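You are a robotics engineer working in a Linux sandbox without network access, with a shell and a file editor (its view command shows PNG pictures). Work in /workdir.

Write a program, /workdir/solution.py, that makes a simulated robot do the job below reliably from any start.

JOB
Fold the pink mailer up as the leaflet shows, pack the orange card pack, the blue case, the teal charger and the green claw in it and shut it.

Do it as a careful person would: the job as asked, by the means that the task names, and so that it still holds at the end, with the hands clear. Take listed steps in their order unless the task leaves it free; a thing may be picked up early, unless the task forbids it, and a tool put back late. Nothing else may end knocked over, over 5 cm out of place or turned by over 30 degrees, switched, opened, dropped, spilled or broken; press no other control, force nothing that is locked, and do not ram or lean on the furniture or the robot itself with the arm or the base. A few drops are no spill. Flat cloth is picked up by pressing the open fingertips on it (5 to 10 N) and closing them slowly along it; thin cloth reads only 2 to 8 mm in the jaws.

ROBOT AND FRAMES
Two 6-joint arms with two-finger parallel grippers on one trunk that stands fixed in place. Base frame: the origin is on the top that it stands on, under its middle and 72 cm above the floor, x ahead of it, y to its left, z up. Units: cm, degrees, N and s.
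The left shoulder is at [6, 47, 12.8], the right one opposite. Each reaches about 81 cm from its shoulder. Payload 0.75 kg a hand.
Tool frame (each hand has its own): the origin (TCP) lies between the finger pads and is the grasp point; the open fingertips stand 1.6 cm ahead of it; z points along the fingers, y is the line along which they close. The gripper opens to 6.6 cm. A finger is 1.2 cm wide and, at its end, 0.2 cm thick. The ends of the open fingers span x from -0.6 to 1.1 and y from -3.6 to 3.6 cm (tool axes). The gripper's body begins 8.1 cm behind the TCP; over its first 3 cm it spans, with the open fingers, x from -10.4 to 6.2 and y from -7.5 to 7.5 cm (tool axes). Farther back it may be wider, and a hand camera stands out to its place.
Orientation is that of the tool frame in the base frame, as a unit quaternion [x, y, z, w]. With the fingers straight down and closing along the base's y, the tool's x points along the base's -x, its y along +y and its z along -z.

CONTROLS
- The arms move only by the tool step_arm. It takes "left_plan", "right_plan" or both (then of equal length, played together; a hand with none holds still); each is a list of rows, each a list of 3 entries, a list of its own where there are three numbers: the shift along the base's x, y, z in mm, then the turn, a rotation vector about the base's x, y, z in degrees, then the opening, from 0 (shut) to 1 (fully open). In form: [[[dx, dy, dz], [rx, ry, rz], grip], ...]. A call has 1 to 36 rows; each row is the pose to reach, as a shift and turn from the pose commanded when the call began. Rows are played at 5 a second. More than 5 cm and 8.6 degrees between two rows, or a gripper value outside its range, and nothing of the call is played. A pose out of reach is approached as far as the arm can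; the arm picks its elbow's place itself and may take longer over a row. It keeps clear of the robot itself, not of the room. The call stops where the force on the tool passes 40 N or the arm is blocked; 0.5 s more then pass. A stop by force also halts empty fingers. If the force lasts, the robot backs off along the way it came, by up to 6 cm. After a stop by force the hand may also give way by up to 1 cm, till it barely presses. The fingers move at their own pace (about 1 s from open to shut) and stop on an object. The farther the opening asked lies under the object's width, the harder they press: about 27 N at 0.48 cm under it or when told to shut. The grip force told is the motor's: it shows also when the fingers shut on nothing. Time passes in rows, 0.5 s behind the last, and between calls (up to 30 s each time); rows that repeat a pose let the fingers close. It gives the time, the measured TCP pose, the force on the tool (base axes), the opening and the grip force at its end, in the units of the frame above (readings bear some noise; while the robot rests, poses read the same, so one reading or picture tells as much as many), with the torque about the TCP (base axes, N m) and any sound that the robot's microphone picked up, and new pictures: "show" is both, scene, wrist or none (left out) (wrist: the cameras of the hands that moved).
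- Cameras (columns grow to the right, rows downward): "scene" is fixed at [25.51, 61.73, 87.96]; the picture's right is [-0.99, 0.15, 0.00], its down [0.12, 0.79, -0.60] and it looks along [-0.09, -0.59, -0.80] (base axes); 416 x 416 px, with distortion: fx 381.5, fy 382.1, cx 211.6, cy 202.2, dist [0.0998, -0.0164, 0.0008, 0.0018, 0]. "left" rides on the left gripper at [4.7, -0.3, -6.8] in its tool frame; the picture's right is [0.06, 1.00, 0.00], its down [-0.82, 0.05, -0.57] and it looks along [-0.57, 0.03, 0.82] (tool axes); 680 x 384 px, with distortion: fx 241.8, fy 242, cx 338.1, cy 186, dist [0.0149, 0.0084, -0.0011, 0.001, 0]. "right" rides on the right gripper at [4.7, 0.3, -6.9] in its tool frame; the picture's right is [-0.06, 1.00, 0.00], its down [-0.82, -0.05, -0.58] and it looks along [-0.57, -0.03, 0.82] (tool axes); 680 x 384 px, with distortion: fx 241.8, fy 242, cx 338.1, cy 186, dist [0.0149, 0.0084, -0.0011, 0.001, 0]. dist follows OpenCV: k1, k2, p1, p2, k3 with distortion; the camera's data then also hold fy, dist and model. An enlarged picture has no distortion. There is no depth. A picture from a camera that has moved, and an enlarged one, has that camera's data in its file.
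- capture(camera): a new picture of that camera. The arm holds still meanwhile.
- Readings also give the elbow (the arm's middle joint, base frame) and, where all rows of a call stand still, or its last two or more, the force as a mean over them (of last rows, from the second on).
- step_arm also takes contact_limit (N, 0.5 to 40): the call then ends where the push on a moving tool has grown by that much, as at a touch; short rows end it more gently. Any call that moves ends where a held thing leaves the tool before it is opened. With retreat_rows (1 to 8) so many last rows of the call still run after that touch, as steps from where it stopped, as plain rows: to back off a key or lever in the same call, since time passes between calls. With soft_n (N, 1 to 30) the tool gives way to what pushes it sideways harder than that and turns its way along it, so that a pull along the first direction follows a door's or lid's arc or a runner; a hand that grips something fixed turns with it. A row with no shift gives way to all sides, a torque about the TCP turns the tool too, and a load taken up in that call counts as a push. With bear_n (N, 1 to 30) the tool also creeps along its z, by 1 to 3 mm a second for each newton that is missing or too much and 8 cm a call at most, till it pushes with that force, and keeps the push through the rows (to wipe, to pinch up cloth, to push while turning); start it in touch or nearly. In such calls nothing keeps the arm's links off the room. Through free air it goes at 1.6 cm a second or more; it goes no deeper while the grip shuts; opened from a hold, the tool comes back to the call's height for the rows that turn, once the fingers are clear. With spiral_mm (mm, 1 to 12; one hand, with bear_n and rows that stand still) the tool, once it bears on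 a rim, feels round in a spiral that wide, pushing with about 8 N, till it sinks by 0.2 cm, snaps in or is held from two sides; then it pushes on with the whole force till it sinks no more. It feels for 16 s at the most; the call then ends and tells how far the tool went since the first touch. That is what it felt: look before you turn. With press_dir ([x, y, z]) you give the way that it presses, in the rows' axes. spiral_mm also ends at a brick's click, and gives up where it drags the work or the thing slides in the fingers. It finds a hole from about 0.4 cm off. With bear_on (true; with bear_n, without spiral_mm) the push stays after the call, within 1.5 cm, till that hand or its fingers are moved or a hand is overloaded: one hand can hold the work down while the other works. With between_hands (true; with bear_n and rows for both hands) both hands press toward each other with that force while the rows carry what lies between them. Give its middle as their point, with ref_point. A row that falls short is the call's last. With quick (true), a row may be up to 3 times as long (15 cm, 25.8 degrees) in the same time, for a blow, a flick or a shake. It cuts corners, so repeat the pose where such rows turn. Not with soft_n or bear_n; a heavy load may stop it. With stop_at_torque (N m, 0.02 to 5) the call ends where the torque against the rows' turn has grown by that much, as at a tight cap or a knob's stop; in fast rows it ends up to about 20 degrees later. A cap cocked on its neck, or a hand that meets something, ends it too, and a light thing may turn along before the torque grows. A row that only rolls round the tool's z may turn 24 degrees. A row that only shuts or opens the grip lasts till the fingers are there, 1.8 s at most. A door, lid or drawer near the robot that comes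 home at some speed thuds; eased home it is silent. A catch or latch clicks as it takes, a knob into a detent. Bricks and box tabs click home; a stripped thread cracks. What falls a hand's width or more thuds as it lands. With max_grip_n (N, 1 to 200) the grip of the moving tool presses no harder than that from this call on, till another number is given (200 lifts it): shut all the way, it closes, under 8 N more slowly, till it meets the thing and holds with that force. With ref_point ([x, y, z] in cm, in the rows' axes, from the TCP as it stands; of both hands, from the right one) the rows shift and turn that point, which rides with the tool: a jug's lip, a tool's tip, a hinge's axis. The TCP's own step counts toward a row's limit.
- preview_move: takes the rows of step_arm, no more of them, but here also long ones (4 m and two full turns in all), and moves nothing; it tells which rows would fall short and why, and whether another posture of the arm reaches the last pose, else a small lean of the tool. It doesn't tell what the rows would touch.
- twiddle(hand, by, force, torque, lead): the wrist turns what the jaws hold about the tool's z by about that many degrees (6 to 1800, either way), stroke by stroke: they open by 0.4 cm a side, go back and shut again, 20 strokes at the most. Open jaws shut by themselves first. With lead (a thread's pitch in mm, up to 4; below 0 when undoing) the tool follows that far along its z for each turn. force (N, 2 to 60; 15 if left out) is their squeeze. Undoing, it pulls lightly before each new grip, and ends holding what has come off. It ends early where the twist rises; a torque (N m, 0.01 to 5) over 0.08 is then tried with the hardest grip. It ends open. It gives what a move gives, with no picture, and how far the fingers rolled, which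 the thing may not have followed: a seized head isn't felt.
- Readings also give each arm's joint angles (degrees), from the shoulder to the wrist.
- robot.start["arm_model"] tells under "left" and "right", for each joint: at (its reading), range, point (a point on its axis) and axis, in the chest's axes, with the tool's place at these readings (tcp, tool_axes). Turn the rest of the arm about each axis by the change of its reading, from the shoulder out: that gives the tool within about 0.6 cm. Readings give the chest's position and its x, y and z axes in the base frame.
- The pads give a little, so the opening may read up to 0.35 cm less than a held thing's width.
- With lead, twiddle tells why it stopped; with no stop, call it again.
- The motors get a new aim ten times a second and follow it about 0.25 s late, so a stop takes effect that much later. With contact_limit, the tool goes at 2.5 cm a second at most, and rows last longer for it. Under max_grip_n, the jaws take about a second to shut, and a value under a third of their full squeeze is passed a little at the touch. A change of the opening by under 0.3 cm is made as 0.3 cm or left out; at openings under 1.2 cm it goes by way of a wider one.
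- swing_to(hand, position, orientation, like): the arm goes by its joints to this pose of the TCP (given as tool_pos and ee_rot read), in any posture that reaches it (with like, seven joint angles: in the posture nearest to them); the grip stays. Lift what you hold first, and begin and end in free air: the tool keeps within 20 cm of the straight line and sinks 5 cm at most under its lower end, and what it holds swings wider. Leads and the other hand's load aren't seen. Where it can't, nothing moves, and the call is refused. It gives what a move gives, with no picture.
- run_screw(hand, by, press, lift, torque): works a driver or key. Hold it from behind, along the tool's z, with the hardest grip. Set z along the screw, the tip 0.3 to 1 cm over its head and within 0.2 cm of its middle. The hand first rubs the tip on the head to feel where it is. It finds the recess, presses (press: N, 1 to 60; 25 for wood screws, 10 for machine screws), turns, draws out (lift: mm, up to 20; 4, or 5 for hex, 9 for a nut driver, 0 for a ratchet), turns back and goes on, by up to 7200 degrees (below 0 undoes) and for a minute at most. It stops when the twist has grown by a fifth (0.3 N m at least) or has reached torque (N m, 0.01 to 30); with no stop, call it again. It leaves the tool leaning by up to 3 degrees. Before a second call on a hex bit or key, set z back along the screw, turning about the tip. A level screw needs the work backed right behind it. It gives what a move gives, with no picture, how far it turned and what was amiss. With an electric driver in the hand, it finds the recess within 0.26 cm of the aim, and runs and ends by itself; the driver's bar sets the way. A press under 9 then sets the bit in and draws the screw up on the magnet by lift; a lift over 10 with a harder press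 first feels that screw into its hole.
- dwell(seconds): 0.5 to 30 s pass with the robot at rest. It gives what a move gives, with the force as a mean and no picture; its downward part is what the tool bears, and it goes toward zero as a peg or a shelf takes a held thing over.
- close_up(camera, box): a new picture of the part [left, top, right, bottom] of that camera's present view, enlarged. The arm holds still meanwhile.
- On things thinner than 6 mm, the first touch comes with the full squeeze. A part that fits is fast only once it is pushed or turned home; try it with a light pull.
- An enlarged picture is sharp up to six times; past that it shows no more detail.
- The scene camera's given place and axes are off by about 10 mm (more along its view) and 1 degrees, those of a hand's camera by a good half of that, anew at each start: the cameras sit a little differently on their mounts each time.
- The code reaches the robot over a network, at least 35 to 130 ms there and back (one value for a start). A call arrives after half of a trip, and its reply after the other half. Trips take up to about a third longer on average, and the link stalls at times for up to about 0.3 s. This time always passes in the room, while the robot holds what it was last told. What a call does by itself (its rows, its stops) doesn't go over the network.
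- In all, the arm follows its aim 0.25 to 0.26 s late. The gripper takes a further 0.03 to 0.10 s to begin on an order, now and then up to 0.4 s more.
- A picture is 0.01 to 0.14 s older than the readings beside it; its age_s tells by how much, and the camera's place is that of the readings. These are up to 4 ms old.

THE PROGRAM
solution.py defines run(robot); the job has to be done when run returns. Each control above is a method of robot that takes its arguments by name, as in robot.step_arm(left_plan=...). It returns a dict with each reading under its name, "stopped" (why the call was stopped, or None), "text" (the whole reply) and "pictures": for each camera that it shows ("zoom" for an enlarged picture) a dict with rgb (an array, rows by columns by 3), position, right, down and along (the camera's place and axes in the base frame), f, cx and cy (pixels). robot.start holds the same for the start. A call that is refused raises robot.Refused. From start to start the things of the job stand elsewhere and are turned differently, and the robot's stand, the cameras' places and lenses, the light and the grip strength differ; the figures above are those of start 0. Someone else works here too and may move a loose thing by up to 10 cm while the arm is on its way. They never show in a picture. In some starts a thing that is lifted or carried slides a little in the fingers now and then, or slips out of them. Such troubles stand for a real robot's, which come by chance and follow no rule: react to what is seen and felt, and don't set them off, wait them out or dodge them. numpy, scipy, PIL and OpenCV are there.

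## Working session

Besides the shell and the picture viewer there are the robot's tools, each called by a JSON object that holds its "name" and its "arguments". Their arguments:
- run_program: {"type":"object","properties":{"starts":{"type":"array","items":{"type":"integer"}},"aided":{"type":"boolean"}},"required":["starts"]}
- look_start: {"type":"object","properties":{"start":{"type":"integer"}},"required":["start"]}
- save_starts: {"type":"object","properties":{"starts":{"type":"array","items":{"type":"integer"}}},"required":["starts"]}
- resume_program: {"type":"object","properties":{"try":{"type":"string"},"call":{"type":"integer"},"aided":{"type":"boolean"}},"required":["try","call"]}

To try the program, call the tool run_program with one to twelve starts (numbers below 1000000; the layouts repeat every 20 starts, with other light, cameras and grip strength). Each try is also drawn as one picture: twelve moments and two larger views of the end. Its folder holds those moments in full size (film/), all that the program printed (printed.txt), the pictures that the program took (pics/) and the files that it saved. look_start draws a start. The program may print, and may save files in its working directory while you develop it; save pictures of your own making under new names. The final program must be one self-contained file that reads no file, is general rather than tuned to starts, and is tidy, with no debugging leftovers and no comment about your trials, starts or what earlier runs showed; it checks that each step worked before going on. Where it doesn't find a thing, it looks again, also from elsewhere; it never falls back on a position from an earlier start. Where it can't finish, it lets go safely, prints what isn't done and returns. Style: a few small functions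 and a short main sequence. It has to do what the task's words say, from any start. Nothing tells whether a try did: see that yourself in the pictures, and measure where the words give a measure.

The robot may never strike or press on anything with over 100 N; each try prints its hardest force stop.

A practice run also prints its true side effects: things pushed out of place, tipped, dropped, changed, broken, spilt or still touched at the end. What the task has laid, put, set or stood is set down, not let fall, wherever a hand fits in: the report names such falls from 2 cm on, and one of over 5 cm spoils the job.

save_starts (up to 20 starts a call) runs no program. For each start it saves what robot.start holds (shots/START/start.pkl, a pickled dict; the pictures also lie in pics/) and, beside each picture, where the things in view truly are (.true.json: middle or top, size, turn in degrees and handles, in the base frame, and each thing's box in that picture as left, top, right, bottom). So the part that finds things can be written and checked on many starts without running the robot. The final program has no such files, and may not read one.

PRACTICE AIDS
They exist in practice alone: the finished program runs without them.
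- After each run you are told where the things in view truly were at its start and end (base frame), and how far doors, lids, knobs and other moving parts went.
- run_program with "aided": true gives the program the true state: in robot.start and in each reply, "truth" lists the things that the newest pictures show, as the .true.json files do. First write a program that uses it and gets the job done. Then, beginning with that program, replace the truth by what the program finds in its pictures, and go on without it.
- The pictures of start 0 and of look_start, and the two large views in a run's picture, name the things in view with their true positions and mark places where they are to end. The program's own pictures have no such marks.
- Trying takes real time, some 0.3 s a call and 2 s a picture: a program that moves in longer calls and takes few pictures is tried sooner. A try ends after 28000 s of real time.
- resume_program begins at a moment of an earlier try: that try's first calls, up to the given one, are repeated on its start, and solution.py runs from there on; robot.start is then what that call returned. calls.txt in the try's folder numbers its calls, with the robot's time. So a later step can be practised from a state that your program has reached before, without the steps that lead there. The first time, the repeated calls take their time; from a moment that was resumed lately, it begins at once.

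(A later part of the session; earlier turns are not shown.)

{"name": "run_program", "arguments": {"starts": [212,213,214,215,216,217,218,219,220,221,222,223]}}

```text
start 212: the program ran to its end; ended at 1713 s after 715 calls; force stops 1, the hardest at 40 N; side effects: none; picture: runs/052_start212/film.png
truly, at the start (base frame, cm): pink mailer middle [27.8, -3.7, 0.2], turned 85.0 degrees; orange card pack middle [7.5, 31.7, 1.6], turned 96.0 degrees; pink mailer inside top [27.4, -3.6, 0.3], turned 85.0 degrees; blue case middle [16.2, 32.4, 1.6], turned 86.0 degrees; teal charger middle [30.9, 32.7, 1.7], turned 172.0 degrees; green claw middle [23.6, 31.7, 2.4], turned 100.0 degrees; small work board middle [19.0, 32.1, 0.3], turned 92.0 degrees; pink mailer left inner wall middle [25.8, -24.5, 0.2], turned to 0.0 degrees (shut 90.0, open 0.0); pink mailer left front ear middle [36.1, -18.0, 0.2], turned to -0.0 degrees (shut 90.0, open 0.0); pink mailer left wall top middle [26.1, -21.1, 0.2], turned to 0.0 degrees (shut 90.0, open 0.0); pink mailer right inner wall middle [29.8, 17.2, 0.2], turned to 0.0 degrees (shut 90.0, open 0.0); pink mailer left outer wall middle [26.4, -17.6, 0.2], turned to 0.0 degrees (shut 90.0, open 0.0); pink mailer right wall top middle [29.4, 13.8, 0.2], turned to 0.0 degrees (shut 90.0, open 0.0); pink mailer right outer wall middle [29.1, 10.3, 0.2], turned to 0.0 degrees (shut 90.0, open 0.0); pink mailer left back ear middle [16.9, -16.2, 0.2], turned to 0.0 degrees (shut 90.0, open 0.0); pink mailer right front ear middle [38.7, 8.9, 0.2], turned to -0.0 degrees (shut 90.0, open 0.0)
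truly, at the end (base frame, cm): small work board middle [19.0, 32.1, 0.3], turned 92.0 degrees; pink mailer right front ear middle [27.0, 15.2, 3.2], turned to 89.6 degrees (shut 90.0, open 0.0); pink mailer right wall top middle [23.8, 13.4, 6.5], turned to 87.9 degrees (shut 90.0, open 0.0); pink mailer right outer wall middle [23.6, 13.7, 3.3], turned to 89.6 degrees (shut 90.0, open 0.0); pink mailer right inner wall middle [24.0, 13.1, 3.4], turned to 91.4 degrees (shut 90.0, open 0.0); pink mailer right lid wing middle [24.3, 12.7, 3.9], turned to 91.1 degrees (shut 90.0, open 0.0)
truly, parts that move: pink mailer left inner wall turns from 90 (shut) to 0 (open) degrees: 0 at the start, 0 to 109 on the way, 89.5 at the end; pink mailer left front ear turns from 90 (shut) to 0 (open) degrees: -0 at the start, -30 to 154 on the way, 89.6 at the end; pink mailer left wall top turns from 90 (shut) to 0 (open) degrees: 0 at the start, -0.2 to 98.8 on the way, 89.9 at the end; pink mailer right inner wall turns from 90 (shut) to 0 (open) degrees: 0 at the start, -0.1 to 110.9 on the way, 91.4 at the end; pink mailer left outer wall turns from 90 (shut) to 0 (open) degrees: 0 at the start, 0 to 89.9 on the way, 89.6 at the end; pink mailer right wall top turns from 90 (shut) to 0 (open) degrees: 0 at the start, 0 to 99.2 on the way, 87.9 at the end; pink mailer right outer wall turns from 90 (shut) to 0 (open) degrees: 0 at the start, 0 to 90.4 on the way, 89.6 at the end; pink mailer left back ear turns from 90 (shut) to 0 (open) degrees: 0 at the start, 0 to 150.7 on the way, 89.6 at the end
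folding the back ear-: stopped in row 4 (right hand): the force on the tool passed its limit at 40 N (the readings are from after the stop); the commanded pose is now the measured one

start 213: the program ran to its end; ended at 1885 s after 762 calls; force stops 0; side effects: none; picture: runs/052_start213/film.png
truly, at the start (base frame, cm): pink mailer middle [24.0, -19.3, 0.2], turned 50.0 degrees; orange card pack middle [35.4, 17.7, 1.6], turned 49.0 degrees; pink mailer inside top [23.7, -19.0, 0.3], turned 50.0 degrees; blue case middle [41.7, 11.8, 1.6], turned 39.0 degrees; teal charger middle [52.0, 1.3, 1.7], turned 125.0 degrees; green claw middle [46.3, 6.0, 2.4], turned 53.0 degrees; small work board middle [43.5, 9.5, 0.3], turned 45.0 degrees; pink mailer front wall middle [31.5, -25.6, 0.2], turned to 0.0 degrees (shut 90.0, open 0.0); pink mailer right inner wall middle [37.5, -3.3, 0.2], turned to 0.0 degrees (shut 90.0, open 0.0); pink mailer right outer wall middle [33.0, -8.6, 0.2], turned to 0.0 degrees (shut 90.0, open 0.0); pink mailer right front ear middle [40.1, -15.2, 0.2], turned to -0.0 degrees (shut 90.0, open 0.0); pink mailer right wall top middle [35.3, -5.9, 0.2], turned to 0.0 degrees (shut 90.0, open 0.0); pink mailer back wall middle [16.5, -13.0, 0.2], turned to -0.0 degrees (shut 90.0, open 0.0); pink mailer right back ear middle [25.3, -2.8, 0.2], turned to 0.0 degrees (shut 90.0, open 0.0); pink mailer left front ear middle [22.7, -35.8, 0.2], turned to -0.0 degrees (shut 90.0, open 0.0); pink mailer left outer wall middle [15.0, -30.0, 0.2], turned to 0.0 degrees (shut 90.0, open 0.0)
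truly, at the end (base frame, cm): pink mailer middle [32.4, -15.2, 0.2], turned 45.0 degrees; pink mailer inside top [32.1, -14.9, 0.3], turned 45.0 degrees; pink mailer left front ear middle [27.6, -25.3, 3.2], turned to 89.6 degrees (shut 90.0, open 0.0); pink mailer left wall top middle [25.0, -22.7, 6.5], turned to 88.9 degrees (shut 90.0, open 0.0); pink mailer left outer wall middle [24.8, -22.9, 3.3], turned to 89.6 degrees (shut 90.0, open 0.0); pink mailer left lid wing middle [25.6, -22.1, 3.9], turned to 89.2 degrees (shut 90.0, open 0.0); pink mailer left inner wall middle [25.3, -22.4, 3.4], turned to 90.4 degrees (shut 90.0, open 0.0); pink mailer front wall middle [37.2, -19.9, 3.3], turned to 89.2 degrees (shut 90.0, open 0.0); pink mailer tuck flap middle [36.9, -19.7, 3.2], turned to 88.8 degrees (shut 90.0, open 0.0); pink mailer lid middle [32.4, -15.2, 6.2], turned to 90.8 degrees (shut 90.0, open 0.0); pink mailer back wall middle [27.7, -10.6, 3.3], turned to 91.2 degrees (shut 90.0, open 0.0); pink mailer right wall top middle [39.8, -7.7, 6.5], turned to 87.8 degrees (shut 90.0, open 0.0); pink mailer right lid wing middle [39.2, -8.4, 3.9], turned to 92.0 degrees (shut 90.0, open 0.0)
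truly, parts that move: pink mailer front wall turns from 90 (shut) to 0 (open) degrees: 0 at the start, 0 to 147.5 on the way, 89.2 at the end; pink mailer right inner wall turns from 90 (shut) to 0 (open) degrees: 0 at the start, 0 to 111.3 on the way, 91.5 at the end; pink mailer right outer wall turns from 90 (shut) to 0 (open) degrees: 0 at the start, 0 to 90.4 on the way, 89.6 at the end; pink mailer right front ear turns from 90 (shut) to 0 (open) degrees: -0 at the start, -29.6 to 155.6 on the way, 89.6 at the end; pink mailer right wall top turns from 90 (shut) to 0 (open) degrees: 0 at the start, 0 to 98.6 on the way, 87.8 at the end; pink mailer back wall turns from 90 (shut) to 0 (open) degrees: -0 at the start, -0 to 91.2 on the way, 91.2 at the end; pink mailer right back ear turns from 90 (shut) to 0 (open) degrees: 0 at the start, 0 to 151.8 on the way, 89.6 at the end; pink mailer left front ear turns from 90 (shut) to 0 (open) degrees: -0 at the start, -29.6 to 153.7 on the way, 89.6 at the end
packing the teal charger: the teal charger could not be picked up
packing the green claw: the green claw could not be picked up

start 214: the program ran to its end; ended at 2034 s after 804 calls; force stops 0; side effects: none; picture: runs/052_start214/film.png
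truly, at the start (base frame, cm): pink mailer middle [13.9, -18.8, 0.2], turned 49.0 degrees; orange card pack middle [31.8, 14.1, 1.6], turned 49.0 degrees; pink mailer inside top [13.6, -18.5, 0.3], turned 49.0 degrees; blue case middle [38.2, 8.3, 1.6], turned 39.0 degrees; teal charger middle [48.5, -2.2, 1.7], turned 125.0 degrees; green claw middle [42.8, 2.5, 2.4], turned 53.0 degrees; small work board middle [40.0, 6.0, 0.3], turned 45.0 degrees; pink mailer right inner wall middle [27.6, -3.0, 0.2], turned to 0.0 degrees (shut 90.0, open 0.0); pink mailer right wall top middle [25.3, -5.6, 0.2], turned to 0.0 degrees (shut 90.0, open 0.0); pink mailer right front ear middle [30.0, -15.0, 0.2], turned to -0.0 degrees (shut 90.0, open 0.0); pink mailer right outer wall middle [23.0, -8.2, 0.2], turned to 0.0 degrees (shut 90.0, open 0.0); pink mailer front wall middle [21.2, -25.2, 0.2], turned to 0.0 degrees (shut 90.0, open 0.0); pink mailer right back ear middle [15.4, -2.3, 0.2], turned to 0.0 degrees (shut 90.0, open 0.0); pink mailer right lid wing middle [6.9, 3.1, 0.2], turned to 0.0 degrees (shut 90.0, open 0.0); pink mailer left front ear middle [12.3, -35.3, 0.2], turned to -0.0 degrees (shut 90.0, open 0.0); pink mailer back wall middle [6.4, -12.4, 0.2], turned to -0.0 degrees (shut 90.0, open 0.0)
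truly, at the end (base frame, cm): pink mailer middle [31.9, -19.0, 0.2], turned 45.0 degrees; pink mailer inside top [31.6, -18.7, 0.3], turned 45.0 degrees; pink mailer left front ear middle [27.2, -29.1, 3.2], turned to 89.6 degrees (shut 90.0, open 0.0); pink mailer left wall top middle [24.5, -26.5, 6.5], turned to 87.6 degrees (shut 90.0, open 0.0); pink mailer left lid wing middle [25.2, -25.9, 3.9], turned to 90.7 degrees (shut 90.0, open 0.0); pink mailer left outer wall middle [24.3, -26.7, 3.3], turned to 89.6 degrees (shut 90.0, open 0.0); pink mailer left inner wall middle [24.8, -26.2, 3.4], turned to 91.7 degrees (shut 90.0, open 0.0); pink mailer front wall middle [36.7, -23.7, 3.3], turned to 89.2 degrees (shut 90.0, open 0.0); pink mailer tuck flap middle [36.5, -23.4, 3.2], turned to 88.8 degrees (shut 90.0, open 0.0); pink mailer lid middle [31.9, -18.9, 6.2], turned to 90.8 degrees (shut 90.0, open 0.0); pink mailer back wall middle [27.2, -14.4, 3.3], turned to 91.2 degrees (shut 90.0, open 0.0); pink mailer right wall top middle [39.3, -11.5, 6.5], turned to 89.4 degrees (shut 90.0, open 0.0); pink mailer right lid wing middle [38.8, -12.1, 3.9], turned to 89.1 degrees (shut 90.0, open 0.0); pink mailer right inner wall middle [39.0, -11.7, 3.4], turned to 89.9 degrees (shut 90.0, open 0.0); pink mailer right outer wall middle [39.5, -11.2, 3.3], turned to 89.6 degrees (shut 90.0, open 0.0)
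truly, parts that move: pink mailer right inner wall turns from 90 (shut) to 0 (open) degrees: 0 at the start, 0 to 111.4 on the way, 89.9 at the end; pink mailer right wall top turns from 90 (shut) to 0 (open) degrees: 0 at the start, -0.3 to 98.8 on the way, 89.4 at the end; pink mailer right front ear turns from 90 (shut) to 0 (open) degrees: -0 at the start, -28.6 to 154.1 on the way, 89.6 at the end; pink mailer right outer wall turns from 90 (shut) to 0 (open) degrees: 0 at the start, 0 to 90.2 on the way, 89.6 at the end; pink mailer front wall turns from 90 (shut) to 0 (open) degrees: 0 at the start, 0 to 147.3 on the way, 89.2 at the end; pink mailer right back ear turns from 90 (shut) to 0 (open) degrees: 0 at the start, 0 to 148 on the way, 89.6 at the end; pink mailer right lid wing turns from 90 (shut) to 0 (open) degrees: 0 at the start, 0 to 152.5 on the way, 89.1 at the end; pink mailer left front ear turns from 90 (shut) to 0 (open) degrees: -0 at the start, -28.6 to 141.7 on the way, 89.6 at the end

start 215: the program ran to its end; ended at 1879 s after 771 calls; force stops 2, the hardest at 40 N; side effects: none; picture: runs/052_start215/film.png
truly, at the start (base frame, cm): pink mailer middle [24.5, -4.6, 0.2], turned 83.0 degrees; orange card pack middle [7.5, 32.5, 1.6], turned 94.0 degrees; pink mailer inside top [24.1, -4.6, 0.3], turned 83.0 degrees; blue case middle [16.1, 32.9, 1.6], turned 84.0 degrees; teal charger middle [30.9, 32.7, 1.7], turned 170.0 degrees; green claw middle [23.5, 32.0, 2.4], turned 98.0 degrees; small work board middle [19.0, 32.5, 0.3], turned 90.0 degrees; pink mailer left inner wall middle [22.0, -25.4, 0.2], turned to 0.0 degrees (shut 90.0, open 0.0); pink mailer left front ear middle [32.5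, -19.2, 0.2], turned to -0.0 degrees (shut 90.0, open 0.0); pink mailer left wall top middle [22.4, -22.0, 0.2], turned to 0.0 degrees (shut 90.0, open 0.0); pink mailer left outer wall middle [22.8, -18.5, 0.2], turned to 0.0 degrees (shut 90.0, open 0.0); pink mailer right inner wall middle [27.1, 16.1, 0.2], turned to 0.0 degrees (shut 90.0, open 0.0); pink mailer right wall top middle [26.7, 12.7, 0.2], turned to 0.0 degrees (shut 90.0, open 0.0); pink mailer left back ear middle [13.3, -16.8, 0.2], turned to 0.0 degrees (shut 90.0, open 0.0); pink mailer right outer wall middle [26.3, 9.3, 0.2], turned to 0.0 degrees (shut 90.0, open 0.0)
truly, at the end (base frame, cm): pink mailer middle [27.7, 6.9, 0.2], turned 127.0 degrees; small work board middle [19.0, 32.5, 0.3], turned 90.0 degrees; pink mailer right wall top middle [21.4, 15.4, 6.4], turned to 92.0 degrees (shut 90.0, open 0.0); pink mailer right outer wall middle [21.2, 15.6, 3.3], turned to 89.6 degrees (shut 90.0, open 0.0); pink mailer right lid wing middle [22.0, 14.7, 3.9], turned to 92.4 degrees (shut 90.0, open 0.0); pink mailer right inner wall middle [21.6, 15.1, 3.3], turned to 87.4 degrees (shut 90.0, open 0.0); pink mailer front wall middle [33.1, 11.0, 3.3], turned to 89.2 degrees (shut 90.0, open 0.0); pink mailer tuck flap middle [32.8, 10.8, 3.2], turned to 88.8 degrees (shut 90.0, open 0.0); pink mailer lid middle [27.7, 6.9, 6.2], turned to 90.8 degrees (shut 90.0, open 0.0)
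truly, parts that move: pink mailer left inner wall turns from 90 (shut) to 0 (open) degrees: 0 at the start, 0 to 109 on the way, 90.2 at the end; pink mailer left front ear turns from 90 (shut) to 0 (open) degrees: -0 at the start, -30 to 150.4 on the way, 89.6 at the end; pink mailer left wall top turns from 90 (shut) to 0 (open) degrees: 0 at the start, -0.2 to 98.7 on the way, 89.2 at the end; pink mailer left outer wall turns from 90 (shut) to 0 (open) degrees: 0 at the start, 0 to 90 on the way, 89.6 at the end; pink mailer right inner wall turns from 90 (shut) to 0 (open) degrees: 0 at the start, 0 to 109 on the way, 87.4 at the end; pink mailer right wall top turns from 90 (shut) to 0 (open) degrees: 0 at the start, 0 to 99.2 on the way, 92 at the end; pink mailer left back ear turns from 90 (shut) to 0 (open) degrees: 0 at the start, 0 to 149.3 on the way, 89.6 at the end; pink mailer right outer wall turns from 90 (shut) to 0 (open) degrees: 0 at the start, 0 to 90.3 on the way, 89.6 at the end
folding the back ear-: stopped in row 7 (right hand): the force on the tool passed its limit at 40 N (the readings are from after the stop); the commanded pose is now the measured one
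folding the back ear-: stopped in row 8 (right hand): the force on the tool passed its limit at 40 N (the readings are from after the stop); the commanded pose is now the measured one

start 216: the program ran to its end; ended at 2233 s after 832 calls; force stops 0; side effects: none; picture: runs/052_start216/film.png
truly, at the start (base frame, cm): pink mailer middle [15.1, -21.4, 0.2], turned 37.0 degrees; orange card pack middle [31.8, 14.1, 1.6], turned 49.0 degrees; pink mailer inside top [14.9, -21.1, 0.3], turned 37.0 degrees; blue case middle [38.2, 8.3, 1.6], turned 39.0 degrees; teal charger middle [48.5, -2.2, 1.7], turned 125.0 degrees; green claw middle [42.8, 2.5, 2.4], turned 53.0 degrees; small work board middle [40.0, 6.0, 0.3], turned 45.0 degrees; pink mailer right front ear middle [31.7, -20.9, 0.2], turned to -0.0 degrees (shut 90.0, open 0.0); pink mailer right inner wall middle [31.8, -8.7, 0.2], turned to 0.0 degrees (shut 90.0, open 0.0); pink mailer right wall top middle [29.0, -10.8, 0.2], turned to 0.0 degrees (shut 90.0, open 0.0); pink mailer right back ear middle [20.0, -5.5, 0.2], turned to 0.0 degrees (shut 90.0, open 0.0); pink mailer right outer wall middle [26.3, -12.9, 0.2], turned to 0.0 degrees (shut 90.0, open 0.0); pink mailer front wall middle [21.1, -29.2, 0.2], turned to 0.0 degrees (shut 90.0, open 0.0); pink mailer right lid wing middle [12.8, 1.5, 0.2], turned to 0.0 degrees (shut 90.0, open 0.0); pink mailer back wall middle [9.2, -13.6, 0.2], turned to -0.0 degrees (shut 90.0, open 0.0); pink mailer left front ear middle [10.3, -37.3, 0.2], turned to -0.0 degrees (shut 90.0, open 0.0)
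truly, at the end (base frame, cm): pink mailer front wall middle [30.4, -22.7, 3.3], turned to 89.2 degrees (shut 90.0, open 0.0); pink mailer tuck flap middle [30.2, -22.4, 3.2], turned to 88.8 degrees (shut 90.0, open 0.0); pink mailer left wall top middle [17.9, -23.4, 6.5], turned to 89.4 degrees (shut 90.0, open 0.0); pink mailer left lid wing middle [18.7, -23.0, 3.9], turned to 91.0 degrees (shut 90.0, open 0.0); pink mailer left outer wall middle [17.7, -23.6, 3.3], turned to 89.6 degrees (shut 90.0, open 0.0); pink mailer left inner wall middle [18.2, -23.2, 3.4], turned to 89.9 degrees (shut 90.0, open 0.0); pink mailer lid middle [26.4, -17.2, 6.2], turned to 90.8 degrees (shut 90.0, open 0.0); pink mailer right front ear middle [37.2, -14.1, 3.2], turned to 89.6 degrees (shut 90.0, open 0.0); pink mailer right wall top middle [35.0, -11.1, 6.5], turned to 89.1 degrees (shut 90.0, open 0.0); pink mailer right lid wing middle [34.3, -11.6, 3.9], turned to 91.1 degrees (shut 90.0, open 0.0); pink mailer right inner wall middle [34.7, -11.3, 3.4], turned to 90.3 degrees (shut 90.0, open 0.0); pink mailer right outer wall middle [35.3, -10.9, 3.3], turned to 89.6 degrees (shut 90.0, open 0.0); pink mailer back wall middle [22.6, -11.9, 3.3], turned to 91.2 degrees (shut 90.0, open 0.0)
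truly, parts that move: pink mailer right front ear turns from 90 (shut) to 0 (open) degrees: -0 at the start, -29.6 to 156.5 on the way, 89.6 at the end; pink mailer right inner wall turns from 90 (shut) to 0 (open) degrees: 0 at the start, 0 to 110 on the way, 90.3 at the end; pink mailer right wall top turns from 90 (shut) to 0 (open) degrees: 0 at the start, -0.3 to 98.7 on the way, 89.1 at the end; pink mailer right back ear turns from 90 (shut) to 0 (open) degrees: 0 at the start, 0 to 150.2 on the way, 89.6 at the end; pink mailer right outer wall turns from 90 (shut) to 0 (open) degrees: 0 at the start, 0 to 90 on the way, 89.6 at the end; pink mailer front wall turns from 90 (shut) to 0 (open) degrees: 0 at the start, 0 to 147.5 on the way, 89.2 at the end; pink mailer right lid wing turns from 90 (shut) to 0 (open) degrees: 0 at the start, 0 to 155.5 on the way, 91.1 at the end; pink mailer back wall turns from 90 (shut) to 0 (open) degrees: -0 at the start, -0.1 to 91.2 on the way, 91.2 at the end

start 217: the program ran to its end; ended at 1938 s after 773 calls; force stops 1, the hardest at 40 N; side effects: none; picture: runs/052_start217/film.png
truly, at the start (base frame, cm): pink mailer middle [18.6, -19.9, 0.2], turned 31.0 degrees; orange card pack middle [35.4, 17.7, 1.6], turned 48.0 degrees; pink mailer inside top [18.4, -19.5, 0.3], turned 31.0 degrees; blue case middle [41.7, 11.7, 1.6], turned 38.0 degrees; teal charger middle [51.7, 1.0, 1.7], turned 124.0 degrees; green claw middle [46.1, 5.8, 2.4], turned 52.0 degrees; small work board middle [43.4, 9.4, 0.3], turned 44.0 degrees; pink mailer right front ear middle [35.1, -21.3, 0.2], turned to -0.0 degrees (shut 90.0, open 0.0); pink mailer right outer wall middle [30.7, -12.8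, 0.2], turned to 0.0 degrees (shut 90.0, open 0.0); pink mailer right wall top middle [33.7, -11.0, 0.2], turned to 0.0 degrees (shut 90.0, open 0.0); pink mailer front wall middle [23.6, -28.3, 0.2], turned to 0.0 degrees (shut 90.0, open 0.0); pink mailer right inner wall middle [36.6, -9.2, 0.2], turned to 0.0 degrees (shut 90.0, open 0.0); pink mailer right lid wing middle [19.0, 3.1, 0.2], turned to 0.0 degrees (shut 90.0, open 0.0); pink mailer right back ear middle [25.3, -4.7, 0.2], turned to 0.0 degrees (shut 90.0, open 0.0); pink mailer back wall middle [13.6, -11.4, 0.2], turned to -0.0 degrees (shut 90.0, open 0.0); pink mailer left front ear middle [11.9, -35.1, 0.2], turned to -0.0 degrees (shut 90.0, open 0.0)
truly, at the end (base frame, cm): pink mailer middle [32.7, -15.6, 0.2], turned 45.0 degrees; pink mailer inside top [32.5, -15.3, 0.3], turned 45.0 degrees; pink mailer left wall top middle [25.3, -23.0, 6.5], turned to 88.8 degrees (shut 90.0, open 0.0); pink mailer left outer wall middle [25.1, -23.2, 3.3], turned to 89.6 degrees (shut 90.0, open 0.0); pink mailer left lid wing middle [25.9, -22.4, 3.9], turned to 90.0 degrees (shut 90.0, open 0.0); pink mailer left inner wall middle [25.6, -22.7, 3.4], turned to 90.6 degrees (shut 90.0, open 0.0); pink mailer front wall middle [37.5, -20.3, 3.3], turned to 89.2 degrees (shut 90.0, open 0.0); pink mailer tuck flap middle [37.3, -20.1, 3.2], turned to 88.8 degrees (shut 90.0, open 0.0); pink mailer lid middle [32.7, -15.5, 6.2], turned to 90.8 degrees (shut 90.0, open 0.0); pink mailer back wall middle [28.1, -10.9, 3.3], turned to 91.2 degrees (shut 90.0, open 0.0); pink mailer right front ear middle [42.8, -10.8, 3.2], turned to 89.6 degrees (shut 90.0, open 0.0); pink mailer right wall top middle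 [40.2, -8.1, 6.5], turned to 86.9 degrees (shut 90.0, open 0.0); pink mailer right lid wing middle [39.6, -8.8, 3.9], turned to 91.8 degrees (shut 90.0, open 0.0); pink mailer right inner wall middle [39.9, -8.4, 3.4], turned to 92.4 degrees (shut 90.0, open 0.0)
truly, parts that move: pink mailer right front ear turns from 90 (shut) to 0 (open) degrees: -0 at the start, -33.6 to 154.4 on the way, 89.6 at the end; pink mailer right outer wall turns from 90 (shut) to 0 (open) degrees: 0 at the start, 0 to 90.4 on the way, 89.6 at the end; pink mailer right wall top turns from 90 (shut) to 0 (open) degrees: 0 at the start, -0.1 to 99.4 on the way, 86.9 at the end; pink mailer front wall turns from 90 (shut) to 0 (open) degrees: 0 at the start, 0 to 148.3 on the way, 89.2 at the end; pink mailer right inner wall turns from 90 (shut) to 0 (open) degrees: 0 at the start, 0 to 110.6 on the way, 92.4 at the end; pink mailer right lid wing turns from 90 (shut) to 0 (open) degrees: 0 at the start, 0 to 156.1 on the way, 91.8 at the end; pink mailer right back ear turns from 90 (shut) to 0 (open) degrees: 0 at the start, 0 to 153.6 on the way, 89.6 at the end; pink mailer back wall turns from 90 (shut) to 0 (open) degrees: -0 at the start, -0 to 91.2 on the way, 91.2 at the end
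folding the back ear-: stopped in row 8 (right hand): the force on the tool passed its limit at 40 N (the readings are from after the stop); the commanded pose is now the measured one

start 218: the program ran to its end; ended at 1756 s after 710 calls; force stops 0; side effects: none; picture: runs/052_start218/film.png
truly, at the start (base frame, cm): pink mailer middle [24.3, -20.1, 0.2], turned 20.0 degrees; orange card pack middle [32.1, 18.3, 1.6], turned 59.0 degrees; pink mailer inside top [24.2, -19.7, 0.3], turned 20.0 degrees; blue case middle [39.4, 13.6, 1.6], turned 49.0 degrees; teal charger middle [51.3, 4.9, 1.7], turned 135.0 degrees; green claw middle [44.9, 8.6, 2.4], turned 63.0 degrees; small work board middle [41.5, 11.6, 0.3], turned 55.0 degrees; pink mailer right outer wall middle [37.5, -15.3, 0.2], turned to 0.0 degrees (shut 90.0, open 0.0); pink mailer right wall top middle [40.8, -14.1, 0.2], turned to 0.0 degrees (shut 90.0, open 0.0); pink mailer right back ear middle [33.7, -6.4, 0.2], turned to 0.0 degrees (shut 90.0, open 0.0); pink mailer right front ear middle [40.3, -24.6, 0.2], turned to -0.0 degrees (shut 90.0, open 0.0); pink mailer back wall middle [21.0, -10.8, 0.2], turned to -0.0 degrees (shut 90.0, open 0.0); pink mailer front wall middle [27.7, -29.3, 0.2], turned to 0.0 degrees (shut 90.0, open 0.0); pink mailer right lid wing middle [29.0, 2.5, 0.2], turned to 0.0 degrees (shut 90.0, open 0.0); pink mailer right inner wall middle [44.0, -12.9, 0.2], turned to 0.0 degrees (shut 90.0, open 0.0); pink mailer lid middle [17.7, -1.8, 0.2], turned to 0.0 degrees (shut 90.0, open 0.0)
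truly, at the end (base frame, cm): pink mailer inside top [32.7, -12.0, 0.3], turned 53.0 degrees; pink mailer left wall top middle [26.7, -20.7, 6.5], turned to 88.1 degrees (shut 90.0, open 0.0); pink mailer left outer wall middle [26.5, -20.9, 3.3], turned to 89.6 degrees (shut 90.0, open 0.0); pink mailer left lid wing middle [27.3, -20.0, 3.9], turned to 92.0 degrees (shut 90.0, open 0.0); pink mailer left inner wall middle [26.9, -20.4, 3.4], turned to 91.3 degrees (shut 90.0, open 0.0); pink mailer front wall middle [38.4, -16.3, 3.3], turned to 89.2 degrees (shut 90.0, open 0.0); pink mailer tuck flap middle [38.1, -16.1, 3.2], turned to 88.8 degrees (shut 90.0, open 0.0); pink mailer lid middle [33.0, -12.3, 6.2], turned to 90.8 degrees (shut 90.0, open 0.0); small work board middle [41.5, 11.6, 0.3], turned 55.0 degrees; pink mailer back wall middle [27.8, -8.3, 3.3], turned to 91.2 degrees (shut 90.0, open 0.0)
truly, parts that move: pink mailer right outer wall turns from 90 (shut) to 0 (open) degrees: 0 at the start, 0 to 90.4 on the way, 89.6 at the end; pink mailer right wall top turns from 90 (shut) to 0 (open) degrees: 0 at the start, 0 to 99.3 on the way, 89.9 at the end; pink mailer right back ear turns from 90 (shut) to 0 (open) degrees: 0 at the start, 0 to 152 on the way, 89.6 at the end; pink mailer right front ear turns from 90 (shut) to 0 (open) degrees: -0 at the start, -25.1 to 156.3 on the way, 89.6 at the end; pink mailer back wall turns from 90 (shut) to 0 (open) degrees: -0 at the start, -0.1 to 91.2 on the way, 91.2 at the end; pink mailer front wall turns from 90 (shut) to 0 (open) degrees: 0 at the start, 0 to 145.5 on the way, 89.2 at the end; pink mailer right lid wing turns from 90 (shut) to 0 (open) degrees: 0 at the start, 0 to 152.2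 on the way, 89.3 at the end; pink mailer right inner wall turns from 90 (shut) to 0 (open) degrees: 0 at the start, 0 to 111.5 on the way, 89.4 at the end

start 219: the program ran to its end; ended at 2316 s after 854 calls; force stops 0; side effects: none; picture: runs/052_start219/film.png
truly, at the start (base frame, cm): pink mailer middle [12.6, -27.7, 0.2], turned 59.0 degrees; orange card pack middle [12.7, 21.9, 1.6], turned 50.0 degrees; pink mailer inside top [12.2, -27.5, 0.3], turned 59.0 degrees; blue case middle [19.2, 16.2, 1.6], turned 40.0 degrees; teal charger middle [29.8, 5.9, 1.7], turned 126.0 degrees; green claw middle [24.0, 10.5, 2.4], turned 54.0 degrees; small work board middle [21.0, 13.9, 0.3], turned 46.0 degrees; pink mailer right inner wall middle [23.3, -9.8, 0.2], turned to 0.0 degrees (shut 90.0, open 0.0); pink mailer right wall top middle [21.6, -12.7, 0.2], turned to 0.0 degrees (shut 90.0, open 0.0); pink mailer right front ear middle [27.8, -21.1, 0.2], turned to -0.0 degrees (shut 90.0, open 0.0); pink mailer right outer wall middle [19.8, -15.7, 0.2], turned to 0.0 degrees (shut 90.0, open 0.0); pink mailer front wall middle [21.0, -32.7, 0.2], turned to 0.0 degrees (shut 90.0, open 0.0); pink mailer right back ear middle [11.2, -11.2, 0.2], turned to 0.0 degrees (shut 90.0, open 0.0); pink mailer back wall middle [4.2, -22.7, 0.2], turned to -0.0 degrees (shut 90.0, open 0.0); pink mailer left front ear middle [14.0, -44.2, 0.2], turned to -0.0 degrees (shut 90.0, open 0.0); pink mailer right lid wing middle [2.0, -7.3, 0.2], turned to 0.0 degrees (shut 90.0, open 0.0)
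truly, at the end (base frame, cm): pink mailer inside top [32.8, -15.2, 0.3], turned 50.0 degrees; pink mailer left wall top middle [26.4, -23.5, 6.5], turned to 87.9 degrees (shut 90.0, open 0.0); pink mailer left outer wall middle [26.2, -23.8, 3.3], turned to 89.6 degrees (shut 90.0, open 0.0); pink mailer left lid wing middle [26.9, -22.9, 3.9], turned to 89.9 degrees (shut 90.0, open 0.0); pink mailer left inner wall middle [26.6, -23.2, 3.4], turned to 91.4 degrees (shut 90.0, open 0.0); pink mailer front wall middle [38.3, -19.8, 3.3], turned to 89.2 degrees (shut 90.0, open 0.0); pink mailer tuck flap middle [38.0, -19.6, 3.2], turned to 88.8 degrees (shut 90.0, open 0.0); pink mailer lid middle [33.1, -15.4, 6.2], turned to 90.8 degrees (shut 90.0, open 0.0); pink mailer back wall middle [28.1, -11.2, 3.3], turned to 91.2 degrees (shut 90.0, open 0.0); small work board middle [21.0, 13.9, 0.3], turned 46.0 degrees; pink mailer right wall top middle [39.9, -7.4, 6.5], turned to 89.6 degrees (shut 90.0, open 0.0); pink mailer right lid wing middle [39.4, -8.1, 3.9], turned to 90.6 degrees (shut 90.0, open 0.0)
truly, parts that move: pink mailer right inner wall turns from 90 (shut) to 0 (open) degrees: 0 at the start, 0 to 109.7 on the way, 89.8 at the end; pink mailer right wall top turns from 90 (shut) to 0 (open) degrees: 0 at the start, -0.2 to 97.9 on the way, 89.6 at the end; pink mailer right front ear turns from 90 (shut) to 0 (open) degrees: -0 at the start, -34.7 to 154.2 on the way, 89.6 at the end; pink mailer right outer wall turns from 90 (shut) to 0 (open) degrees: 0 at the start, 0 to 90.1 on the way, 89.6 at the end; pink mailer front wall turns from 90 (shut) to 0 (open) degrees: 0 at the start, 0 to 148.7 on the way, 89.2 at the end; pink mailer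 right back ear turns from 90 (shut) to 0 (open) degrees: 0 at the start, 0 to 156.8 on the way, 89.6 at the end; pink mailer back wall turns from 90 (shut) to 0 (open) degrees: -0 at the start, -0 to 91.2 on the way, 91.2 at the end; pink mailer left front ear turns from 90 (shut) to 0 (open) degrees: -0 at the start, -34.7 to 146.4 on the way, 89.6 at the end

start 220: the program ran to its end; ended at 1722 s after 714 calls; force stops 0; side effects: none; picture: runs/052_start220/film.png
truly, at the start (base frame, cm): pink mailer middle [19.2, -2.0, 0.2], turned 53.0 degrees; orange card pack middle [7.5, 32.5, 1.6], turned 94.0 degrees; pink mailer inside top [18.9, -1.8, 0.3], turned 53.0 degrees; blue case middle [16.1, 32.9, 1.6], turned 84.0 degrees; teal charger middle [30.9, 32.7, 1.7], turned 170.0 degrees; green claw middle [23.5, 32.0, 2.4], turned 98.0 degrees; small work board middle [19.0, 32.5, 0.3], turned 90.0 degrees; pink mailer left front ear middle [18.7, -18.6, 0.2], turned to -0.0 degrees (shut 90.0, open 0.0); pink mailer right inner wall middle [31.9, 14.6, 0.2], turned to 0.0 degrees (shut 90.0, open 0.0); pink mailer right back ear middle [19.7, 14.5, 0.2], turned to 0.0 degrees (shut 90.0, open 0.0); pink mailer right wall top middle [29.9, 11.9, 0.2], turned to 0.0 degrees (shut 90.0, open 0.0); pink mailer right lid wing middle [11.0, 19.4, 0.2], turned to 0.0 degrees (shut 90.0, open 0.0)
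truly, at the end (base frame, cm): small work board middle [19.0, 32.5, 0.3], turned 90.0 degrees; pink mailer right wall top middle [22.7, 13.5, 6.4], turned to 93.0 degrees (shut 90.0, open 0.0); pink mailer right outer wall middle [22.5, 13.8, 3.3], turned to 89.6 degrees (shut 90.0, open 0.0); pink mailer right lid wing middle [23.2, 12.8, 3.9], turned to 91.0 degrees (shut 90.0, open 0.0); pink mailer right inner wall middle [22.9, 13.2, 3.3], turned to 86.3 degrees (shut 90.0, open 0.0); pink mailer front wall middle [34.2, 8.6, 3.3], turned to 89.2 degrees (shut 90.0, open 0.0); pink mailer tuck flap middle [33.9, 8.4, 3.2], turned to 88.8 degrees (shut 90.0, open 0.0)
truly, parts that move: pink mailer left front ear turns from 90 (shut) to 0 (open) degrees: -0 at the start, -31.5 to 150.8 on the way, 89.6 at the end; pink mailer right inner wall turns from 90 (shut) to 0 (open) degrees: 0 at the start, 0 to 110.7 on the way, 86.3 at the end; pink mailer right back ear turns from 90 (shut) to 0 (open) degrees: 0 at the start, 0 to 150.3 on the way, 89.6 at the end; pink mailer right wall top turns from 90 (shut) to 0 (open) degrees: 0 at the start, 0 to 99.1 on the way, 93 at the end; pink mailer right lid wing turns from 90 (shut) to 0 (open) degrees: 0 at the start, 0 to 156.2 on the way, 91 at the end; pink mailer back wall turns from 90 (shut) to 0 (open) degrees: -0 at the start, -0.1 to 91.2 on the way, 91.2 at the end; pink mailer right outer wall turns from 90 (shut) to 0 (open) degrees: 0 at the start, 0 to 90 on the way, 89.6 at the end; pink mailer front wall turns from 90 (shut) to 0 (open) degrees: 0 at the start, 0 to 147.9 on the way, 89.2 at the end

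start 221: the program ran to its end; ended at 1917 s after 750 calls; force stops 0; side effects: none; picture: runs/052_start221/film.png
truly, at the start (base frame, cm): pink mailer middle [21.5, -15.3, 0.2], turned 46.0 degrees; orange card pack middle [35.4, 17.7, 1.6], turned 49.0 degrees; pink mailer inside top [21.2, -15.0, 0.3], turned 46.0 degrees; blue case middle [41.7, 11.8, 1.6], turned 39.0 degrees; teal charger middle [52.0, 1.3, 1.7], turned 125.0 degrees; green claw middle [46.3, 6.0, 2.4], turned 53.0 degrees; small work board middle [43.5, 9.5, 0.3], turned 45.0 degrees; pink mailer right inner wall middle [36.1, -0.3, 0.2], turned to 0.0 degrees (shut 90.0, open 0.0); pink mailer right front ear middle [37.8, -12.4, 0.2], turned to -0.0 degrees (shut 90.0, open 0.0); pink mailer front wall middle [28.5, -22.1, 0.2], turned to 0.0 degrees (shut 90.0, open 0.0); pink mailer right wall top middle [33.7, -2.7, 0.2], turned to 0.0 degrees (shut 90.0, open 0.0); pink mailer right back ear middle [23.9, 1.1, 0.2], turned to 0.0 degrees (shut 90.0, open 0.0); pink mailer right outer wall middle [31.2, -5.2, 0.2], turned to 0.0 degrees (shut 90.0, open 0.0); pink mailer right lid wing middle [15.8, 7.1, 0.2], turned to 0.0 degrees (shut 90.0, open 0.0); pink mailer back wall middle [14.4, -8.4, 0.2], turned to -0.0 degrees (shut 90.0, open 0.0); pink mailer left front ear middle [19.0, -31.7, 0.2], turned to -0.0 degrees (shut 90.0, open 0.0)
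truly, at the end (base frame, cm): pink mailer left wall top middle [27.3, -24.6, 6.5], turned to 86.3 degrees (shut 90.0, open 0.0); pink mailer left outer wall middle [27.1, -24.8, 3.3], turned to 89.6 degrees (shut 90.0, open 0.0); pink mailer left lid wing middle [27.9, -23.9, 3.9], turned to 91.3 degrees (shut 90.0, open 0.0); pink mailer left inner wall middle [27.5, -24.3, 3.4], turned to 93.0 degrees (shut 90.0, open 0.0); pink mailer front wall middle [39.0, -20.3, 3.3], turned to 89.2 degrees (shut 90.0, open 0.0); pink mailer tuck flap middle [38.8, -20.1, 3.2], turned to 88.8 degrees (shut 90.0, open 0.0); pink mailer lid middle [33.7, -16.2, 6.2], turned to 90.8 degrees (shut 90.0, open 0.0); pink mailer back wall middle [28.5, -12.2, 3.3], turned to 91.2 degrees (shut 90.0, open 0.0); pink mailer right wall top middle [40.1, -7.8, 6.5], turned to 89.1 degrees (shut 90.0, open 0.0); pink mailer right front ear middle [43.0, -10.1, 3.2], turned to 89.6 degrees (shut 90.0, open 0.0); pink mailer right lid wing middle [39.6, -8.5, 3.9], turned to 89.9 degrees (shut 90.0, open 0.0)
truly, parts that move: pink mailer right inner wall turns from 90 (shut) to 0 (open) degrees: 0 at the start, 0 to 111.3 on the way, 90.2 at the end; pink mailer right front ear turns from 90 (shut) to 0 (open) degrees: -0 at the start, -29 to 153.9 on the way, 89.6 at the end; pink mailer front wall turns from 90 (shut) to 0 (open) degrees: 0 at the start, 0 to 147.3 on the way, 89.2 at the end; pink mailer right wall top turns from 90 (shut) to 0 (open) degrees: 0 at the start, 0 to 99 on the way, 89.1 at the end; pink mailer right back ear turns from 90 (shut) to 0 (open) degrees: 0 at the start, 0 to 150.1 on the way, 89.6 at the end; pink mailer right outer wall turns from 90 (shut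) to 0 (open) degrees: 0 at the start, 0 to 90.3 on the way, 89.6 at the end; pink mailer right lid wing turns from 90 (shut) to 0 (open) degrees: 0 at the start, 0 to 152.9 on the way, 89.9 at the end; pink mailer back wall turns from 90 (shut) to 0 (open) degrees: -0 at the start, -0.1 to 91.2 on the way, 91.2 at the end

start 222: the program ran to its end; ended at 13 s after 11 calls; force stops 0; side effects: none; picture: runs/052_start222/film.png
truly, at the start (base frame, cm): pink mailer middle [18.8, -7.7, 0.2], turned 117.0 degrees; orange card pack middle [2.5, 27.5, 1.6], turned 94.0 degrees; pink mailer inside top [18.4, -7.9, 0.3], turned 117.0 degrees; blue case middle [11.1, 27.9, 1.6], turned 84.0 degrees; teal charger middle [25.9, 27.7, 1.7], turned 170.0 degrees; green claw middle [18.5, 27.0, 2.4], turned 98.0 degrees; pink mailer front wall middle [27.5, -3.3, 0.2], turned to 0.0 degrees (shut 90.0, open 0.0); pink mailer right front ear middle [21.3, 8.7, 0.2], turned to -0.0 degrees (shut 90.0, open 0.0); pink mailer right outer wall middle [12.4, 4.7, 0.2], turned to 0.0 degrees (shut 90.0, open 0.0); pink mailer left front ear middle [33.5, -15.4, 0.2], turned to -0.0 degrees (shut 90.0, open 0.0); pink mailer right wall top middle [10.9, 7.9, 0.2], turned to 0.0 degrees (shut 90.0, open 0.0); pink mailer right inner wall middle [9.3, 10.9, 0.2], turned to 0.0 degrees (shut 90.0, open 0.0); pink mailer left outer wall middle [25.1, -20.2, 0.2], turned to 0.0 degrees (shut 90.0, open 0.0); pink mailer back wall middle [10.0, -12.2, 0.2], turned to -0.0 degrees (shut 90.0, open 0.0); pink mailer left wall top middle [26.7, -23.3, 0.2], turned to 0.0 degrees (shut 90.0, open 0.0); pink mailer right back ear middle [4.0, -0.1, 0.2], turned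 to 0.0 degrees (shut 90.0, open 0.0)
truly, at the end (base frame, cm): pink mailer middle [18.8, -7.7, 0.2], turned 117.0 degrees; orange card pack middle [2.5, 27.5, 1.6], turned 94.0 degrees; pink mailer inside top [18.4, -7.9, 0.3], turned 117.0 degrees; blue case middle [11.1, 27.9, 1.6], turned 84.0 degrees; teal charger middle [25.9, 27.7, 1.7], turned 170.0 degrees; green claw middle [18.5, 27.0, 2.4], turned 98.0 degrees; small work board middle [14.0, 27.5, 0.3], turned 90.0 degrees; pink mailer left front ear middle [33.5, -15.4, 0.2], turned to -0.0 degrees (shut 90.0, open 0.0); pink mailer left inner wall middle [28.2, -26.4, 0.2], turned to 0.0 degrees (shut 90.0, open 0.0); pink mailer left outer wall middle [25.1, -20.2, 0.2], turned to 0.0 degrees (shut 90.0, open 0.0)
truly, parts that move: pink mailer front wall turns from 90 (shut) to 0 (open) degrees: 0 at the start, 0 to 0 on the way, 0 at the end; pink mailer right front ear turns from 90 (shut) to 0 (open) degrees: -0 at the start, -0 to -0 on the way, -0 at the end; pink mailer right outer wall turns from 90 (shut) to 0 (open) degrees: 0 at the start, 0 to 0 on the way, 0 at the end; pink mailer left front ear turns from 90 (shut) to 0 (open) degrees: -0 at the start, -0 to -0 on the way, -0 at the end; pink mailer right wall top turns from 90 (shut) to 0 (open) degrees: 0 at the start, 0 to 0 on the way, 0 at the end; pink mailer right inner wall turns from 90 (shut) to 0 (open) degrees: 0 at the start, 0 to 0 on the way, 0 at the end; pink mailer left outer wall turns from 90 (shut) to 0 (open) degrees: 0 at the start, 0 to 0 on the way, 0 at the end; pink mailer back wall turns from 90 (shut) to 0 (open) degrees: -0 at the start, -0 to -0 on the way, -0 at the end
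Stopped: stopped in row 21 (right hand): the arm was blocked; the commanded pose is now the measured one. Not done: fold the mailer, pack the orange card pack, pack the blue case, pack the teal charger, pack the green claw, shut the mailer.

start 223: the program ran to its end; ended at 1771 s after 764 calls; force stops 1, the hardest at 40 N; side effects: none; picture: runs/052_start223/film.png
truly, at the start (base frame, cm): pink mailer middle [18.5, -7.8, 0.2], turned 113.0 degrees; orange card pack middle [2.5, 27.5, 1.6], turned 94.0 degrees; blue case middle [11.2, 27.9, 1.6], turned 84.0 degrees; teal charger middle [25.9, 27.7, 1.7], turned 170.0 degrees; green claw middle [18.5, 27.0, 2.4], turned 98.0 degrees; pink mailer front wall middle [27.5, -3.9, 0.2], turned to 0.0 degrees (shut 90.0, open 0.0); pink mailer right front ear middle [22.2, 8.4, 0.2], turned to -0.0 degrees (shut 90.0, open 0.0); pink mailer right outer wall middle [13.1, 5.1, 0.2], turned to 0.0 degrees (shut 90.0, open 0.0); pink mailer left front ear middle [32.7, -16.4, 0.2], turned to -0.0 degrees (shut 90.0, open 0.0); pink mailer right wall top middle [11.7, 8.3, 0.2], turned to 0.0 degrees (shut 90.0, open 0.0); pink mailer right inner wall middle [10.4, 11.5, 0.2], turned to 0.0 degrees (shut 90.0, open 0.0); pink mailer left outer wall middle [24.0, -20.6, 0.2], turned to 0.0 degrees (shut 90.0, open 0.0); pink mailer back wall middle [9.5, -11.6, 0.2], turned to -0.0 degrees (shut 90.0, open 0.0); pink mailer right back ear middle [4.4, 0.9, 0.2], turned to 0.0 degrees (shut 90.0, open 0.0); pink mailer left wall top middle [25.4, -23.9, 0.2], turned to 0.0 degrees (shut 90.0, open 0.0); pink mailer left inner wall middle [26.7, -27.0, 0.2], turned to 0.0 degrees (shut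 90.0, open 0.0)
truly, at the end (base frame, cm): pink mailer middle [23.7, -27.2, 0.2], turned -2.0 degrees; pink mailer front wall middle [23.4, -33.9, 3.3], turned to 89.4 degrees (shut 90.0, open 0.0); pink mailer tuck flap middle [23.5, -33.5, 3.2], turned to 88.3 degrees (shut 90.0, open 0.0); pink mailer right wall top middle [34.2, -27.6, 6.5], turned to 87.5 degrees (shut 90.0, open 0.0); pink mailer lid middle [23.7, -27.1, 6.2], turned to 91.3 degrees (shut 90.0, open 0.0); pink mailer right lid wing middle [33.4, -27.6, 3.9], turned to 89.6 degrees (shut 90.0, open 0.0); pink mailer right inner wall middle [33.9, -27.6, 3.4], turned to 91.8 degrees (shut 90.0, open 0.0); pink mailer right outer wall middle [34.6, -27.6, 3.3], turned to 89.6 degrees (shut 90.0, open 0.0); pink mailer left wall top middle [13.2, -26.7, 6.5], turned to 88.6 degrees (shut 90.0, open 0.0); pink mailer left lid wing middle [14.0, -26.8, 3.9], turned to 89.1 degrees (shut 90.0, open 0.0); pink mailer left inner wall middle [13.6, -26.7, 3.4], turned to 90.8 degrees (shut 90.0, open 0.0); pink mailer back wall middle [24.0, -20.6, 3.3], turned to 90.8 degrees (shut 90.0, open 0.0); pink mailer left outer wall middle [12.9, -26.7, 3.3], turned to 89.6 degrees (shut 90.0, open 0.0); small work board middle [14.0, 27.5, 0.3], turned 90.0 degrees
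truly, parts that move: pink mailer front wall turns from 90 (shut) to 0 (open) degrees: 0 at the start, 0 to 145.6 on the way, 89.4 at the end; pink mailer right front ear turns from 90 (shut) to 0 (open) degrees: -0 at the start, -25.4 to 153.9 on the way, 89.6 at the end; pink mailer right outer wall turns from 90 (shut) to 0 (open) degrees: 0 at the start, 0 to 90.4 on the way, 89.6 at the end; pink mailer left front ear turns from 90 (shut) to 0 (open) degrees: -0 at the start, -25.4 to 149.5 on the way, 89.6 at the end; pink mailer right wall top turns from 90 (shut) to 0 (open) degrees: 0 at the start, 0 to 98.8 on the way, 87.5 at the end; pink mailer right inner wall turns from 90 (shut) to 0 (open) degrees: 0 at the start, 0 to 110.9 on the way, 91.8 at the end; pink mailer left outer wall turns from 90 (shut) to 0 (open) degrees: 0 at the start, 0 to 90.2 on the way, 89.6 at the end; pink mailer back wall turns from 90 (shut) to 0 (open) degrees: -0 at the start, -0 to 91.4 on the way, 90.8 at the end
folding the front: stopped in row 30 (right hand): the force on the tool passed its limit at 40 N (the readings are from after the stop); the commanded pose is now the measured one
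packing the orange card pack: the orange card pack could not be picked up
```

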